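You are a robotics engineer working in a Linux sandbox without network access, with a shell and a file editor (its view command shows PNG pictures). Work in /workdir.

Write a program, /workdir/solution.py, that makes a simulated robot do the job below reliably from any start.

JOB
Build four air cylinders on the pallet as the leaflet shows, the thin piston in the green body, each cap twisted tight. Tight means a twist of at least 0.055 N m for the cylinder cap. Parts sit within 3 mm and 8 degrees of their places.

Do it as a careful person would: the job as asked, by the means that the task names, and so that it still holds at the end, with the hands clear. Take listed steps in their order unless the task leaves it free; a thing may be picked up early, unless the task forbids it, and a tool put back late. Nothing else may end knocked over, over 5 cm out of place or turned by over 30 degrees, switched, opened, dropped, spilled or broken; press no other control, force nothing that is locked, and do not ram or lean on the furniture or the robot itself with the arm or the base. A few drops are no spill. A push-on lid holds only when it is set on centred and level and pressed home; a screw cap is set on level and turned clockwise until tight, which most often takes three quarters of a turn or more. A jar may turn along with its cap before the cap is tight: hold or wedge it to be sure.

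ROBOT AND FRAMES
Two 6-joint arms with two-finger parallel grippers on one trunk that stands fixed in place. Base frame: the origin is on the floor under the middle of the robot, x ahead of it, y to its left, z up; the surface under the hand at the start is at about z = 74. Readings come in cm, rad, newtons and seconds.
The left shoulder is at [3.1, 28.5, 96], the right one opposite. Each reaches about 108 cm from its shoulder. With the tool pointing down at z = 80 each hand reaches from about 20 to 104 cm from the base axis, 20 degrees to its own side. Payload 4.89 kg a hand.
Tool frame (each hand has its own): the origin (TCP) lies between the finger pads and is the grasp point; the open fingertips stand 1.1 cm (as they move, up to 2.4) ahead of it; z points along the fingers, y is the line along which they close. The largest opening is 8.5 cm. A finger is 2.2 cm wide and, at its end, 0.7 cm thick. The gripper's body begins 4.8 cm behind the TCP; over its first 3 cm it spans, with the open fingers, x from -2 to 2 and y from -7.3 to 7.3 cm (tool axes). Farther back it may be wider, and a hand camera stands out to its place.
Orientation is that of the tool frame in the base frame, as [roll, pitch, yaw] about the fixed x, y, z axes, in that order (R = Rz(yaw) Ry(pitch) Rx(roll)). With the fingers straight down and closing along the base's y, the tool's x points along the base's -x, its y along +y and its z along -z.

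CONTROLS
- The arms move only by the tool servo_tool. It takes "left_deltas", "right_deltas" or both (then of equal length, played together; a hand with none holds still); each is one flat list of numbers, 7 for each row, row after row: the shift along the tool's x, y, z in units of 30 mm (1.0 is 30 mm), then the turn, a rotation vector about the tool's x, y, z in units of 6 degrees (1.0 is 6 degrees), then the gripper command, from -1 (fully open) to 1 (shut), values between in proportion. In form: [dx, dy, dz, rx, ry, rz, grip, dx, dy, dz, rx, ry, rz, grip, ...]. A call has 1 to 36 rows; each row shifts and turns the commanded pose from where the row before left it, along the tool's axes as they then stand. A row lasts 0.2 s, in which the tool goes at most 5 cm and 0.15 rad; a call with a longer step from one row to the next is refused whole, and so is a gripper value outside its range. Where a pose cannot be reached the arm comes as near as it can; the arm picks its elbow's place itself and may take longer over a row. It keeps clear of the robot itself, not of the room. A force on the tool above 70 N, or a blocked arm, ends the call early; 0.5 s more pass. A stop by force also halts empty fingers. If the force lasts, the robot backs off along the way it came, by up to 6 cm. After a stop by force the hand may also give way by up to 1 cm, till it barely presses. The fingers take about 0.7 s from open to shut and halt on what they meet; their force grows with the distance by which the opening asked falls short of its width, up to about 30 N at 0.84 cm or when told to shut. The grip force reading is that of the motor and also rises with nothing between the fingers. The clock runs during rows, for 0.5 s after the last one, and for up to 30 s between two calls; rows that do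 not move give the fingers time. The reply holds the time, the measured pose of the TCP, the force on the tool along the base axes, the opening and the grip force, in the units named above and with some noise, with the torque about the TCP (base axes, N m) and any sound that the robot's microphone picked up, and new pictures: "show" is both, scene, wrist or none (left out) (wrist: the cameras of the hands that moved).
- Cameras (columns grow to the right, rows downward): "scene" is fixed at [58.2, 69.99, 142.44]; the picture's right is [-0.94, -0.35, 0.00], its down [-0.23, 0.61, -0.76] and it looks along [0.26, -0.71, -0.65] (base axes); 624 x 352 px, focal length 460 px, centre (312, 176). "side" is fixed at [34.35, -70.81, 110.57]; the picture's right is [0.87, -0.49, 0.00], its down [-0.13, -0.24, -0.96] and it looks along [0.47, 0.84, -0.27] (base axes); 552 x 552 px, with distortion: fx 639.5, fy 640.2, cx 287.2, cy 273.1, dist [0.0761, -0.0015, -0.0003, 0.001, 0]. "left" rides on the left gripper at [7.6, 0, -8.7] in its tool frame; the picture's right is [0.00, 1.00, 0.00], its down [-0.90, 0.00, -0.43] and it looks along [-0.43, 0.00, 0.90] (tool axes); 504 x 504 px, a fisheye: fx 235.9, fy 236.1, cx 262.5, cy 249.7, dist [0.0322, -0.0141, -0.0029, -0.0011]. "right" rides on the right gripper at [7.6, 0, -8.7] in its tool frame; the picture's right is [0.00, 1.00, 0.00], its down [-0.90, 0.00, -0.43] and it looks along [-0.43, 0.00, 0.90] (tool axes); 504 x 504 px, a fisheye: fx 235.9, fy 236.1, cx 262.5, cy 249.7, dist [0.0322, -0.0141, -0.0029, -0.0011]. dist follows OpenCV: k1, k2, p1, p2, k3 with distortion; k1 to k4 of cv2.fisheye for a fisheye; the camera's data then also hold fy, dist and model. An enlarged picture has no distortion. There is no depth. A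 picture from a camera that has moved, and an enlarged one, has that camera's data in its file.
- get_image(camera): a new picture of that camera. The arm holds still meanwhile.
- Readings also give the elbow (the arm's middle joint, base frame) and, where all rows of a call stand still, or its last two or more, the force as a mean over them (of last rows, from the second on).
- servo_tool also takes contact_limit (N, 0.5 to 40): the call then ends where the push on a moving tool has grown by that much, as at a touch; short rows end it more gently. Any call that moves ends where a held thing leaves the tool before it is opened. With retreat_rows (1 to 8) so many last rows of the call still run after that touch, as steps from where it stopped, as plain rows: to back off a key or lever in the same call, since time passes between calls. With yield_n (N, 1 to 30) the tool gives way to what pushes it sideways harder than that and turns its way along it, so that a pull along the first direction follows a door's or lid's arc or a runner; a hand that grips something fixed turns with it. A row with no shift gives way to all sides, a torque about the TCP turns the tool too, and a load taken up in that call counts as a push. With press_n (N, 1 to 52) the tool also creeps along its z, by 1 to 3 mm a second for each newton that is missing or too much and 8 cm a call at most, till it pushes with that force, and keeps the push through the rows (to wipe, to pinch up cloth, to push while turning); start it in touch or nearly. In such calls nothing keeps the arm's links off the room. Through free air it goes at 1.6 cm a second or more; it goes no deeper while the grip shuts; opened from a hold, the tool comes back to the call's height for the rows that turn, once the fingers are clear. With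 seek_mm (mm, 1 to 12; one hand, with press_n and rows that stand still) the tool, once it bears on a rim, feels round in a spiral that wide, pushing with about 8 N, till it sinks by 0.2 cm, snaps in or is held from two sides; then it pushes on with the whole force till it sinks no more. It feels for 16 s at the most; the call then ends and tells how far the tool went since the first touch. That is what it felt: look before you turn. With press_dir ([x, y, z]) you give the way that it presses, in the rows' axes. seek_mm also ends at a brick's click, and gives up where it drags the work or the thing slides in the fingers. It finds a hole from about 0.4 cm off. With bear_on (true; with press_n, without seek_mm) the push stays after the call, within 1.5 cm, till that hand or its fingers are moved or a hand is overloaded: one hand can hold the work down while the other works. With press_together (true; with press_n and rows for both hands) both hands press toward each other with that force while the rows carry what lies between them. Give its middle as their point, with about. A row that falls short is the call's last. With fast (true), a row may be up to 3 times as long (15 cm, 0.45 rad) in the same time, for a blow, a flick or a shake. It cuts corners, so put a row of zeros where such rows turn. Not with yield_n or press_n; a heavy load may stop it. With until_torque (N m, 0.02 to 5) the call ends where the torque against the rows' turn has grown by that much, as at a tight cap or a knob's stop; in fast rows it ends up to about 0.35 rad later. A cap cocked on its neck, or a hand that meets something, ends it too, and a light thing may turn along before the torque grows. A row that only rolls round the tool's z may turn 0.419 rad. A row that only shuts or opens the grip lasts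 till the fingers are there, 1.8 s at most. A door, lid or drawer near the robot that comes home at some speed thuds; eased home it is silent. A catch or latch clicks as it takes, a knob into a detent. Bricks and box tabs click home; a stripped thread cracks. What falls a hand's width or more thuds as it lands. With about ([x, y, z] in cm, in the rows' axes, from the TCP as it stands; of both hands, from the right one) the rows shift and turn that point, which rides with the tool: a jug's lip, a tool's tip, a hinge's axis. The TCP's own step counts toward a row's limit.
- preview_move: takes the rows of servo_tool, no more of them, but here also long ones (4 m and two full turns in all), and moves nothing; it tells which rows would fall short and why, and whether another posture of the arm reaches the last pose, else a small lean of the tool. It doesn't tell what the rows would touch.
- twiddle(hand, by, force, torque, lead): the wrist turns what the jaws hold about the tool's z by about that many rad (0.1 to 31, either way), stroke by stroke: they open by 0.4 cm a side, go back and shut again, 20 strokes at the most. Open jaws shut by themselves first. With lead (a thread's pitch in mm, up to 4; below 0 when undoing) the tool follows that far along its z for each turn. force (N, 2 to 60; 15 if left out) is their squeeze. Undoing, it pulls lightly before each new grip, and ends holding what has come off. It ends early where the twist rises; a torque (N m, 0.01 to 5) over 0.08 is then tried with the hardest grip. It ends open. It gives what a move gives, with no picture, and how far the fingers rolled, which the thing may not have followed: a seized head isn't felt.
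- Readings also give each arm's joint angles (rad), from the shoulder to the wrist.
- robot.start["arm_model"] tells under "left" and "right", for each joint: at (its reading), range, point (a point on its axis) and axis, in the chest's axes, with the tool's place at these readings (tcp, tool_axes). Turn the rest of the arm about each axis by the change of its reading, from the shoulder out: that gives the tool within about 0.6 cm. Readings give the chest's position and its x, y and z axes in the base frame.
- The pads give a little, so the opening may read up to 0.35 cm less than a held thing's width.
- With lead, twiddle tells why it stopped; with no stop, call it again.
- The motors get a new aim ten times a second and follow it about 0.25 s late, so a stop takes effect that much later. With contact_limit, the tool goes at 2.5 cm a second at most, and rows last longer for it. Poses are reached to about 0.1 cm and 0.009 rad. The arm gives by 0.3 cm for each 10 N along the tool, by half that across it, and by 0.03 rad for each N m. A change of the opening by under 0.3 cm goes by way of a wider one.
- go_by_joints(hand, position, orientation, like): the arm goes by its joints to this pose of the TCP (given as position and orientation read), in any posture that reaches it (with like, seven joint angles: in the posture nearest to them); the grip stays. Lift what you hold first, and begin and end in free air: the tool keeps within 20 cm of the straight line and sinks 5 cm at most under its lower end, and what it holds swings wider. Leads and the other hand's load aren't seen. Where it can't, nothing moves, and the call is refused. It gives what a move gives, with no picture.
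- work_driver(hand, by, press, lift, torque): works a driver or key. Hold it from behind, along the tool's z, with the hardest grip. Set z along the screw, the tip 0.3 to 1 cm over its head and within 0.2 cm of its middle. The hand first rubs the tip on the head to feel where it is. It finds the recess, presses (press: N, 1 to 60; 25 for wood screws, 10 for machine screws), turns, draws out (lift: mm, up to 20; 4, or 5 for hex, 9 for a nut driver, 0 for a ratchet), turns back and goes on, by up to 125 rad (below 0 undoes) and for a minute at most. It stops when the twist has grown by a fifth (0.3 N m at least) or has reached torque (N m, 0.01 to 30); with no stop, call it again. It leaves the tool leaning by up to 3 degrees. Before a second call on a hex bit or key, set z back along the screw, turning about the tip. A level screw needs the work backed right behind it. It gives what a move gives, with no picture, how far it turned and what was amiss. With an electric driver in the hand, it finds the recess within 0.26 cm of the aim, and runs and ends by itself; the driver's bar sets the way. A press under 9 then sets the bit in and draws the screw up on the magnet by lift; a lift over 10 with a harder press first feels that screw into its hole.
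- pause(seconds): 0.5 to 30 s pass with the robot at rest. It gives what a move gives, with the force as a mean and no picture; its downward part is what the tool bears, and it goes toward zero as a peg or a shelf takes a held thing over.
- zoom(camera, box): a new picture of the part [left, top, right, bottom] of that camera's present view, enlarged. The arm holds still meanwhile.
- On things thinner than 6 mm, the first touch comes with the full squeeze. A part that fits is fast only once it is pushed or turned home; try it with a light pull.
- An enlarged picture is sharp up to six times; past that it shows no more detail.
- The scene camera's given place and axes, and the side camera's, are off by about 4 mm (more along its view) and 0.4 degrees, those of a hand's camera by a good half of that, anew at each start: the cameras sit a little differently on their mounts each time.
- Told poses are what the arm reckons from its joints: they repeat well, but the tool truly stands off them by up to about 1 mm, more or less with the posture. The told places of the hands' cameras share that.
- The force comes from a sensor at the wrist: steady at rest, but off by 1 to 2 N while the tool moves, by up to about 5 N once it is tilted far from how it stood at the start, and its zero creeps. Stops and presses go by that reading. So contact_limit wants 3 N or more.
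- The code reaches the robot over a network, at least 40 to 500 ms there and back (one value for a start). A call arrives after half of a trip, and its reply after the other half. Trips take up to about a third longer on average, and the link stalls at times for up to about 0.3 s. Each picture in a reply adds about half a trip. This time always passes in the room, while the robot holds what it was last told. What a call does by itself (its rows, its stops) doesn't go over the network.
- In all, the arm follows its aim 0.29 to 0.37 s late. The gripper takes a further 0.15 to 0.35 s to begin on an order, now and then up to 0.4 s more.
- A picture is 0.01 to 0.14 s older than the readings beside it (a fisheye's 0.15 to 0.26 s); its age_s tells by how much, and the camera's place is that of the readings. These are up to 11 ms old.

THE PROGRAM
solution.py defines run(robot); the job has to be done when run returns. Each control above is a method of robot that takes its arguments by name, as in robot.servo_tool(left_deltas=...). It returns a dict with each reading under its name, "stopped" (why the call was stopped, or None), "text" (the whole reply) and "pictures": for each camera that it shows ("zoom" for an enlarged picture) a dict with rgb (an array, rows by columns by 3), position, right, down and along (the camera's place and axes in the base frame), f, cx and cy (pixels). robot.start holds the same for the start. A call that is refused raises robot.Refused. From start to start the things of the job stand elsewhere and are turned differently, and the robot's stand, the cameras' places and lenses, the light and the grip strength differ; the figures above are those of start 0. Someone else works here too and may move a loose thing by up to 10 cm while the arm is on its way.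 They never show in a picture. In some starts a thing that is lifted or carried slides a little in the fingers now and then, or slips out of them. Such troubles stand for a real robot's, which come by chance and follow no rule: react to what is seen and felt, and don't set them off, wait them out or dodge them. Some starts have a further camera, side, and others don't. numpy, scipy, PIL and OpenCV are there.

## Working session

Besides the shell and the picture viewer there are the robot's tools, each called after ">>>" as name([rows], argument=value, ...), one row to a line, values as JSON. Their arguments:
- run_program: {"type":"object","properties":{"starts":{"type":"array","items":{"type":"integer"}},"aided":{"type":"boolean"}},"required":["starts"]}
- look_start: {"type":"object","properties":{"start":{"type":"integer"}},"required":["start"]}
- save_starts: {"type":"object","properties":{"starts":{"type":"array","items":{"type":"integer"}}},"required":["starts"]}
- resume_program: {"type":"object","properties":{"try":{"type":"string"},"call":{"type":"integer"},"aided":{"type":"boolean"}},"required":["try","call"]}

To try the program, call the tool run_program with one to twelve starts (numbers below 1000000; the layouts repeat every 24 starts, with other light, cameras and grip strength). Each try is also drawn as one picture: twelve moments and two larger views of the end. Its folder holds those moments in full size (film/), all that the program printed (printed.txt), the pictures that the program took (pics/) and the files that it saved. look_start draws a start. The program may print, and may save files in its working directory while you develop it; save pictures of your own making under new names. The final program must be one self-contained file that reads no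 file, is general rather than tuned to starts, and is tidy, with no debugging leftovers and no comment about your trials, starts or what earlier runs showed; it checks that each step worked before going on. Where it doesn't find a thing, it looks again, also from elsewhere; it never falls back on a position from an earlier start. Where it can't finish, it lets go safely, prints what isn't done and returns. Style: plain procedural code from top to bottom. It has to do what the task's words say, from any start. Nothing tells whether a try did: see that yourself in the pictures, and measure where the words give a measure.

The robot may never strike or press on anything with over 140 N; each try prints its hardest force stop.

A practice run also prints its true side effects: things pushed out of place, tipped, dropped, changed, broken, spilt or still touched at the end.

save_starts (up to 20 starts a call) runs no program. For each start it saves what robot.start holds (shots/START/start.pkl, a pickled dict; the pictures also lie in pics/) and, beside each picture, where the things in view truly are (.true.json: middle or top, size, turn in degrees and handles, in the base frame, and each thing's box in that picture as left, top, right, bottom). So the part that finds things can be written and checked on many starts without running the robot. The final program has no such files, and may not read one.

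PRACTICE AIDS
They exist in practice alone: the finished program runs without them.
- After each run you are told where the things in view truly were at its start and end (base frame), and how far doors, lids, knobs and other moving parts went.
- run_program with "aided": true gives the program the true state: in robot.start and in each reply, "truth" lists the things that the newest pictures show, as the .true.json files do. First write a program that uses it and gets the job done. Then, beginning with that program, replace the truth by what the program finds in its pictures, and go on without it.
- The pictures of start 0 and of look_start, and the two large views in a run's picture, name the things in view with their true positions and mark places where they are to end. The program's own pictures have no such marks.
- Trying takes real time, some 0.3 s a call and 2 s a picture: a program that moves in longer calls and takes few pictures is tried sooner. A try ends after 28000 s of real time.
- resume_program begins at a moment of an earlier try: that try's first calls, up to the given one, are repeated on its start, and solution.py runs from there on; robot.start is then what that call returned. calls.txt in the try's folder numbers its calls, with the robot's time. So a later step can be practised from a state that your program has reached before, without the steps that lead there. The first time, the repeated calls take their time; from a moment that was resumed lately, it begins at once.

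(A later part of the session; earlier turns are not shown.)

```bash
cd /workdir && sed -n 1021,1500p solution.py
```

```text
        travel(hand, np.array([76, y, 114]) - axes @ CAMERA_PLACE, axes)
        views += [look(hand, np.array([x, y, TABLE]), 15) for x in (70, 93)]
    return views


def locate_pallet(views):
    """Find the pallet and so its pockets; its label tells at first which way round it stands. Returns whether found."""
    plan = plan_view(views, PALLET_TOP)
    position, axes, share = find_pallet(plan)
    if share < 0.45:
        return False
    if not state["pallet"]:
        label = [*LABEL[:2], 0] + grid(0.1, 0.5, 2.3, 0)
        contrasts = [contrast_at(plan, position + label @ (axes @ turned(a)).T) for a in (0, np.pi)]
        if max(contrasts) < 2 * min(contrasts):
            return False
        axes = axes @ turned(np.pi * np.argmax(contrasts))
    state["pallet"] = (position, axes)
    for pocket in state["pockets"]:
        pocket["place"] = position + axes @ [*pocket["seat"], 0]
    return True


def missing(kind):
    """How many parts of a kind are still needed beyond those whose places are known."""
    needed = sum(p["wanted"][len(p["contents"]):].count(kind) for p in state["pockets"])
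    return needed - sum(p["kind"] == kind for p in state["parts"])


def find_fallen(views, kind, place):
    """The part of a kind that close views show near a place, unless it is a known one or has dropped into its place.

    Among the things of the next workplace, some of which look alike, it has to be seen more surely.
    """
    rests = np.array([*place[:2], PALLET_TOP - 1.2]) + grid(0.25, 3.25, 3.25, 2.25) * [1, 1, 1.62]
    foot, axes, share = fit_fallen([without_known(view, kind) for view in views], kind, rests)
    home = any(kind in p["wanted"][:len(p["contents"]) + 1] and np.linalg.norm((foot - p["place"])[:2]) < 0.35
               and foot[2] < mouth_of(p)[2] - 0.2 for p in state["pockets"])
    strange = state["mapped"] and np.hypot(*(state["fixed"][:, :2] - foot[:2]).T).min() < 1.5
    if home or share < (0.42 if kind == "spring" else 0.55) + 0.17 * strange:
        return None
    return {"kind": kind, "foot": foot, "axes": axes}


def examine(kind, place):
    """Look from several sides for a part that lies near a place in any way, and add it to the known ones."""
    views = []
    for hand, pose in viewpoints(place):
        use(hand)
        set_gap(hand, 2.3)
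        travel(hand, *pose)
        views.append(look(hand, place + UP, 6.5))
    part = find_fallen(views, kind, place) if views else None
    if part:
        state["parts"].append(part)
    return part


def has_dropped_in(pocket):
    """If a part of the kind that a pocket needs next is missing, look whether it has dropped into its place there."""
    layer = len(pocket["contents"])
    if layer == 4 or not missing(pocket["wanted"][layer]):
        return False
    if is_seated(hover(mouth_of(pocket), 8.5), pocket, layer):
        pocket["contents"].append(pocket["wanted"][layer])
    return len(pocket["contents"]) > layer


def map_obstacles(views):
    """Take all that is no part as an obstacle, for good once every part has been found."""
    if not state["mapped"]:
        state["fixed"] = np.vstack([state["leaflets"], find_others(views)])
        state["mapped"] = not any(map(missing, PARTS))


def survey(near=None):
    """Find the pallet, the parts still needed and the obstacles; look again from elsewhere for what is missing.

    near: where something went wrong. Every part that has moved since the last survey is then looked at closely.
    """
    views, known, located = [], state["parts"], False
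    for ys in ((38, 14, -10, -32), (-42, -21, 6, 26, 46)):
        views += overview(ys)
        if not locate_pallet(views):
            continue
        state["leaflets"], state["parts"], located = find_leaflets(views), [], True
        for kind in filter(missing, PARTS):
            same = [p for p in known if p["kind"] == kind and p["axes"][2, 2] > 0.99]
            found = [p for p in find_parts(views, kind) if near is None or parts_at(p["foot"], same, 0)]
            state["parts"] += found[:missing(kind)]
        map_obstacles(views)
        for pocket in state["pockets"]:
            if near is not None and np.linalg.norm((pocket["place"] - near)[:2]) < 12:
                has_dropped_in(pocket)
        for kind in filter(missing, PARTS):
            for place in likely_places(views, kind, state["pallet"][0] if near is None else near)[:missing(kind) + 4]:
                if examine(kind, place) and not missing(kind):
                    break
            map_obstacles(views)
        if not any(map(missing, PARTS)):
            break
    if not located:
        raise Trouble("the pallet was not found")


def forget(part):
    state["parts"] = [p for p in state["parts"] if p is not part]


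def grasp(hand, part, width, tolerance):
    """Shut the fingers on a part and lift it."""
    position, axes = tool_pose(hand)
    gap = set_gap(hand, max(width - 1.0, 0))
    if abs(gap - width) > tolerance:
        raise Trouble(f"the fingers missed the {part['kind']}")
    state["held"] = {"kind": part["kind"], "gap": gap, "foot": axes.T @ (part["foot"] - position) * [1, 0, 1],
                     "axes": axes.T @ part["axes"]}
    move(hand, position + HOVER * UP, step=1.2)


def see_standing(hand, kind, foot, reach):
    """Measure the foot of a part that stands within reach of where it was."""
    height, radius, _ = PARTS[kind]
    view = look(hand, foot + 0.7 * height * UP, radius + reach + 0.9)
    place, _, share = fit_part([view], kind, foot, np.eye(3), reach, (1, 1, 0.1, 1e-4, 1e-4))
    if share < LEAST_SHARE[family(kind)]:
        raise Trouble(f"the {kind} is not where it was")
    return np.array([*place[:2], foot[2] if foot[2] > TABLE + 0.3 else TABLE])


def pick(hand, part, yaw, tilt):
    """Take a part that stands upright."""
    kind, foot = part["kind"], part["foot"]
    height, radius, _ = PARTS[kind]
    width = GRIPS[family(kind)][0]
    lift = grip_height(kind) * UP
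    set_gap(hand, 2 * radius + 1.2)
    travel(hand, *tip_pose(foot + lift + HOVER * UP, yaw, tilt, width))
    forget(part)
    for reach, above in ((1.0, height - lift[2] + 1.0), (0.2, 0.0)):
        foot = see_standing(hand, kind, foot, reach)
        aim, goal = state["aim"][hand], tip_pose(foot + lift + above * UP, yaw, tilt, width)
        if follow(hand, line(aim, goal, 0.5 if above else 0.3), contact_limit=4):
            if np.linalg.norm(tool_pose(hand)[0] - goal[0]) > 0.2:
                raise Trouble(f"the hand touched something on its way to the {kind}")
    grasp(hand, {"kind": kind, "foot": foot, "axes": np.eye(3)}, width, 0.25)


def held_foot(hand):
    position, axes = tool_pose(hand)
    return position + axes @ state["held"]["foot"]


def see_held(hand, view):
    """Measure how the part sits in the fingers, and hide it in the picture.

    A part that seems to have shifted sideways may have slid down instead: the better fit decides.
    """
    held, spread = state["held"], (0.15, 0.1, 0.15, 0.03, 0.03)
    height, radius, _ = PARTS[held["kind"]]
    position, axes = tool_pose(hand)
    fits = [fit_part([view], held["kind"], held_foot(hand), axes @ held["axes"], 0.2, spread)]
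    if np.linalg.norm((fits[0][0] - held_foot(hand))[:2]) > 0.14:
        fits.append(fit_part([view], held["kind"], held_foot(hand) - 0.3 * UP, axes @ held["axes"], 0.08, spread))
    foot, upright, share = max(fits, key=lambda fit: fit[2])
    if share < LEAST_SHARE[family(held["kind"])] or upright[2, 2] < np.cos(0.055):
        raise Trouble(f"the {held['kind']} does not sit right in the fingers")
    held.update(foot=axes.T @ (foot - position), axes=axes.T @ upright)
    top = 0.45 if "piston" in held["kind"] else height
    outline = foot + np.vstack([ring("", radius + 0.06, z)[1] for z in (-0.03, top)]) @ upright.T
    cv2.fillConvexPoly(view["hidden"], cv2.convexHull(np.rint(project(view, outline)).astype(np.int32)), 255)


def see_mouth(view, pocket, reach):
    """Measure the middle of the opening that takes a pocket's next part."""
    mouth, spread = mouth_of(pocket), (1, 1, 0.05, 1e-4, 1e-4)
    if pocket["contents"]:
        height = PARTS[pocket["wanted"][0]][0] * UP
        place, _, share = fit_part([view], pocket["wanted"][0], mouth - height, np.eye(3), reach, spread)
        place = place + height
    else:
        place, _ = best_shift(view, pocket_model, mouth, np.eye(3), grid(0.04, reach, reach, 0), 0.04)
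        place, _, share = fit_model([view], pocket_model, place, np.eye(3), [*spread, 1e-4])
    if share < 0.4:
        raise Trouble("the pocket is not where it was")
    pocket["place"] = np.array([*place[:2], PALLET_TOP])
    return place


def bring_over(hand, point):
    """Bring the foot of the held part down to a point, each time by the same way, so that the arm's error repeats."""
    goal, axes = state["aim"][hand][0] + point - held_foot(hand), state["aim"][hand][1]
    way = np.array([[-0.3, -0.3, 0.5]] * 2 + [[0, 0, 0.5]] * 2 + [[0, 0, 0.25], [0, 0, 0]])
    for gain in (1.0, 0.6, 0.6):
        poses = line(state["aim"][hand], (goal + 0.5 * UP, axes), 0.8) + [(goal + shift, axes) for shift in way]
        if follow(hand, poses, settle=0):
            raise Trouble("the hand was stopped over the pocket")
        miss = held_foot(hand) - point
        if np.linalg.norm(miss[:2]) < 0.03:
            break
        goal = goal - gain * miss


def let_go(hand):
    set_gap(hand, float(reading(hand, "finger_gap")) + 1.0)
    state["held"] = None
    rise(hand, HOVER)


def sink(hand, mouth, least, most):
    """Lower the held part into an opening; if it meets the rim, push, then feel round. Returns whether it went in."""
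    bring_over(hand, mouth + 0.15 * UP)
    lower(hand, most + 0.15)
    rim = max(mouth[2], held_foot(hand)[2])
    for push in ({"press_n": 4}, {"press_n": 7, "seek_mm": 3}):
        if rim - held_foot(hand)[2] < least:
            follow(hand, [state["aim"][hand]], settle=3, press_dir=downward(hand), **push)
    return rim - held_foot(hand)[2] > least


def is_seated(hand, pocket, layer):
    """Look whether the part of a layer sits in its place in a pocket, and the body under it in its own."""
    body, kind = pocket["wanted"][0], pocket["wanted"][layer]
    view = look(hand, pocket["place"] + (PARTS[body][0] - POCKET_DEPTH) * UP, 3.2)
    outermost, foot = (kind, foot_in(pocket, layer)) if kind == "cap" else (body, foot_in(pocket, 0))
    place, axes, share = fit_part([view], outermost, foot, np.eye(3), 0.6, (1, 1, 0.5, 0.05, 0.05))
    if share < 0.45 or axes[2, 2] < np.cos(0.05) or not -0.35 < place[2] - foot[2] < 0.27:
        return False
    pocket["place"] = np.array([*place[:2], PALLET_TOP])
    if kind == body:
        return True
    if kind == "cap":
        top = project(view, place + ring("", 1.4, PARTS[kind][0])[1])
        return np.median(sample(channel(view, "yellow"), top) / (sample(channel(view, "grey"), top) + 1)) > 0.25
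    foot = place + foot_in(pocket, layer) - foot_in(pocket, 0)
    spins = np.arange(16) * np.pi / 8 if kind == "spring" else [0]
    score = max(best_shift(view, top_model(kind), foot, turned(a), grid(0.04, 0.3, 0.3, 0), 0.04)[1] for a in spins)
    return score > 0.38


def insert(hand, pocket, yaw, tilt):
    """Put the held part into a pocket or into the body there.

    A cap is not lifted for another try, as it may have caught the body and would pull it out.
    """
    kind = state["held"]["kind"]
    least, most = {"body": (POCKET_DEPTH - 0.2, POCKET_DEPTH + 0.3), "cap": (CAP_SKIRT - 0.2, CAP_SKIRT + 0.3)}.get(
        family(kind), (0.4, grip_height(kind) + 0.2))
    axes = tool_axes(yaw, tilt)
    travel(hand, mouth_of(pocket) + HOVER * UP - axes @ state["held"]["foot"], axes)
    for attempt in range(4):
        view = look(hand, (mouth_of(pocket) + held_foot(hand)) / 2 + 0.5 * UP, 3.2 if attempt else 4.2)
        see_held(hand, view)
        mouth = see_mouth(view, pocket, 0.25 if attempt else 0.9)
        if attempt and (sink(hand, mouth, least, most) or kind == "cap"):
            break
        move(hand, state["aim"][hand][0] + mouth + (2.2 if kind == "cap" else 0.8) * UP - held_foot(hand), step=1.0)
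    else:
        raise Trouble(f"the {kind} would not go in")
    if kind == "cap":
        bear(hand, mouth_of(pocket), 6)
        bear(hand, mouth_of(pocket), 6, 25)
    elif family(kind) != "body":
        rise(hand, 0.1)
    let_go(hand)
    if not is_seated(hand, pocket, len(pocket["contents"])):
        raise Trouble(f"the {kind} is not seen in its place")
    pocket["contents"].append(kind)


def set_down(hand, spot, yaw, tilt):
    """Lower the held part until it touches the table, and let it go. Returns where its foot then was."""
    axes = tool_axes(yaw, tilt)
    travel(hand, spot + 7 * UP - axes @ state["held"]["foot"], axes)
    if not lower(hand, 4.5, 0.4):
        lower(hand, 3.5)
    foot = held_foot(hand)
    let_go(hand)
    return np.array([*foot[:2], TABLE])


def stand_up(part):
    """Turn a fallen part over in the fingers and set it on the table. Returns it as it then lies."""
    kind = part["kind"]
    least, hand, grip, setting = plan_righting(part)
    if least < LEAST_ROOM:
        raise Trouble(f"the fallen {kind} cannot be reached")
    position, axes, width, opening = grip
    state["failed"].append((position, axes[:, 1]))
    use(hand)
    set_gap(hand, opening)
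    travel(hand, position + HOVER * UP, axes)
    forget(part)
    lower(hand, HOVER, 0.25)
    if tool_pose(hand)[0][2] > position[2] + 0.7:
        raise Trouble(f"the hand touched something on its way to the {kind}")
    grasp(hand, part, width - 0.3, 0.7)
    state["failed"].pop()
    part = examine(kind, set_down(hand, *setting))
    if part is None:
        raise Trouble(f"the {kind} is not where it was set down")
    return part


def drag(part):
    """Draw a body that is too far off to be gripped nearer. Returns it as it then stands."""
    kind = part["kind"]
    least, hand, gap, (position, axes), shift = plan_drag(part)
    if least < LEAST_ROOM:
        raise Trouble(f"the {kind} cannot be reached")
    state["failed"].append((position, axes[:, 1]))
    use(hand)
    set_gap(hand, gap)
    travel(hand, position + HOVER * UP, axes)
    forget(part)
    foot = see_standing(hand, kind, part["foot"], 1.0)
    position = position + foot - part["foot"]
    move(hand, position + 0.7 * UP, step=0.7)
    if not lower(hand, 1.6) or tool_pose(hand)[0][2] > position[2] + 0.35:
        raise Trouble(f"the fingertip did not come down on the {kind}")
    aim = state["aim"][hand]
    follow(hand, line(aim, (aim[0] + shift, aim[1]), 0.4), press_n=4, press_dir=downward(hand))
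    rise(hand, HOVER)
    part = examine(kind, foot + shift)
    if part is None:
        raise Trouble(f"the {kind} did not come along")
    return part


def load_on(hand, point):
    """The force on the tool (N), and last the torque on it about the upright through a point (N m)."""
    force, lever = reading(hand, "ft_force"), (tool_pose(hand)[0] - point) / 100
    return np.append(force, (reading(hand, "ft_torque") + np.cross(lever, force))[2])


def bear(hand, middle, force, degrees=0, ease=0):
    """Press straight down, shifted by ease, and turn clockwise about the upright through middle."""
    aim, axes = state["aim"][hand]
    turns = [turned(-a) for a in np.linspace(0, np.radians(degrees), max(int(degrees / 2.5), 4) + 1)[1:]]
    poses = [(middle + turn @ (aim + ease - middle), turn @ axes) for turn in turns]
    follow(hand, poses, settle=0, press_n=force, press_dir=downward(hand))


def tighten(pocket):
    """Turn a cap home with the fingertips on its top: their push keeps the body from turning along."""
    hand = hover(mouth_of(pocket) + CAP_RISE * UP, PRESS_GAP, -70)
    if not is_seated(hand, pocket, 3):
        if is_seated(hand, pocket, 2):
            pocket["contents"].pop()
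        raise Trouble("the cap is not seen in its place")
    top, axes = mouth_of(pocket) + CAP_RISE * UP, state["aim"][hand][1]
    move(hand, top + 0.7 * UP - axes @ [1.1 * (axes[2, 0] < -0.05), 0, tip_depth(PRESS_GAP)], step=1.5)
    zero = np.mean([load_on(hand, top) for _ in range(3) if call("pause", seconds=0.5)], axis=0)
    if not lower(hand, 1.2):
        raise Trouble("the fingertips found no cap")
    hard_turns, level = 0, tool_pose(hand)[0][2]
    for force, degrees in ((18, 0), (33, 0), (46, 0), (46, 35)) + ((46, 7),) * 5:
        bear(hand, top, force, degrees, GIVE[0] * (load_on(hand, top) - zero)[:3] * [1, 1, 0])
        hard_turns += degrees > 0 and (load_on(hand, top) - zero)[3] > TWIST
        if hard_turns > 2 or tool_pose(hand)[0][2] < level - 0.3:
            break
    rise(hand, HOVER)
    if hard_turns < 2:
        raise Trouble("the cap did not come tight")
    if not is_seated(hand, pocket, 3):
        raise Trouble("the cap is not seen in its place")
    pocket["tight"] = True


def choose_part(kind):
    """The part of a kind to take next: one that can be had, and first of all one that lies in the way on the pallet."""
    parts = [p for p in state["parts"] if p["kind"] == kind]
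    if not parts:
        raise Trouble(f"no {kind} was found")
    parts.sort(key=lambda p: (failures_at(middle_of(p)) > 4, not on_pallet(p["foot"], 0), -p["foot"][1]))
    return next((p for p in parts if plan_carry(kind, p["foot"], free_spot(), 40)[0] >= LEAST_ROOM), parts[0])


def add_part(pocket, kind):
    """Fetch a part and put it in, by way of the table where it has fallen over or no one hand serves both places."""
    part = choose_part(kind)
    for _ in range(5):
        if part["axes"][2, 2] < 0.99:
            part = stand_up(part)
            continue
        plan, spot = plan_carry(kind, part["foot"], mouth_of(pocket), 22.5), None
        if plan[0] < 0.8:
            detour = plan_carry(kind, part["foot"], free_spot(), 40)
            if min(detour[0], plan_carry(kind, free_spot(), mouth_of(pocket), 22.5)[0]) > plan[0] + 0.3:
                plan, spot = detour, free_spot()
        least, hand, tilt, yaw, end_yaw = plan
        if least < LEAST_ROOM:
            if family(kind) != "body" or part["foot"][0] < state["pallet"][0][0]:
                raise Trouble(f"the {kind} cannot be reached")
            part = drag(part)
            continue
        use(hand)
        pick(hand, part, yaw, tilt)
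        if spot is None:
            return insert(hand, pocket, end_yaw, tilt)
        part = {"kind": kind, "foot": set_down(hand, spot, end_yaw, tilt), "axes": np.eye(3)}
        state["parts"].append(part)
    raise Trouble(f"the {kind} cannot be brought to its pocket")


def build(pocket, layer):
    """Add a layer's part to a cylinder that is ready for it, and tighten it if it is the cap."""
    if len(pocket["contents"]) == layer and not has_dropped_in(pocket):
        add_part(pocket, pocket["wanted"][layer])
    if layer == 3 and len(pocket["contents"]) == 4:
        tighten(pocket)


def recover():
    """After a failed step: go up, and set what the hand still holds on the table."""
    hand, held = state["hand"], state["held"]
    if not held or abs(reading(hand, "finger_gap") - held["gap"]) > 0.3:
        state["held"] = None
        set_gap(hand, max(float(reading(hand, "finger_gap")), 5.2))
    rise(hand, max(0, CARRY_HEIGHT - 2 - tool_pose(hand)[0][2]))
    if state["held"]:
        spot, tilt = free_spot(), yaw_and_tilt(state["aim"][hand][1])[1]
        set_down(hand, spot, best_yaw(hand, spot + UP, tilt, 5.2)[1], tilt)


def persist(step, *arguments):
    """Do a step; after trouble look at the whole table anew and try it again. Returns whether it was done."""
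    for _ in range(8):
        try:
            if state["trouble"] is not None:
                recover()
                survey(state["trouble"])
                state["trouble"] = None
            step(*arguments)
            return True
        except (Trouble, state["robot"].Refused) as trouble:
            print(f"Trouble: {trouble}.")
            state["trouble"] = tool_pose(state["hand"])[0] if state["trouble"] is None else state["trouble"]
    return False


def prepare():
    """Calibrate both hand cameras, each before another background if need be, and survey the table."""
    for hand in SIDES:
        use(hand)
        for y in (20, 12, 28):
            travel(hand, np.array([60, y * SIDES[hand], 102.0]), tool_axes(0, 0))
            if calibrate(hand):
                break
        else:
            print(f"The {hand} camera could not be calibrated; its given place is used.")
    survey()


def withdraw():
    """Let go of anything still held and take the hand out of the way."""
    try:
        if state["trouble"] is not None:
            recover()
        park(state["hand"])
    except (Trouble, state["robot"].Refused) as trouble:
        print(f"Not done: clearing the hands, as {trouble}.")


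def report():
    for number, pocket in enumerate(state["pockets"], 1):
        left = pocket["wanted"][len(pocket["contents"]):] + ("tightening",) * (not pocket["tight"])
        print(f"Cylinder {number} ({pocket['wanted'][0]}): " + (f"not done: {', '.join(left)}." if left else "done."))


def run(robot):
    begin(robot)
    if persist(prepare):
        for layer, pocket in product(range(4), sorted(state["pockets"], key=lambda p: -p["place"][1])):
            persist(build, pocket, layer)
    withdraw()
    report()
```

```bash
cd /workdir && cp solution.py dev/final_v3.txt && grep -n "note(\|open(\|truth\|imwrite\|pickle" solution.py
```

```text
(no output)
```

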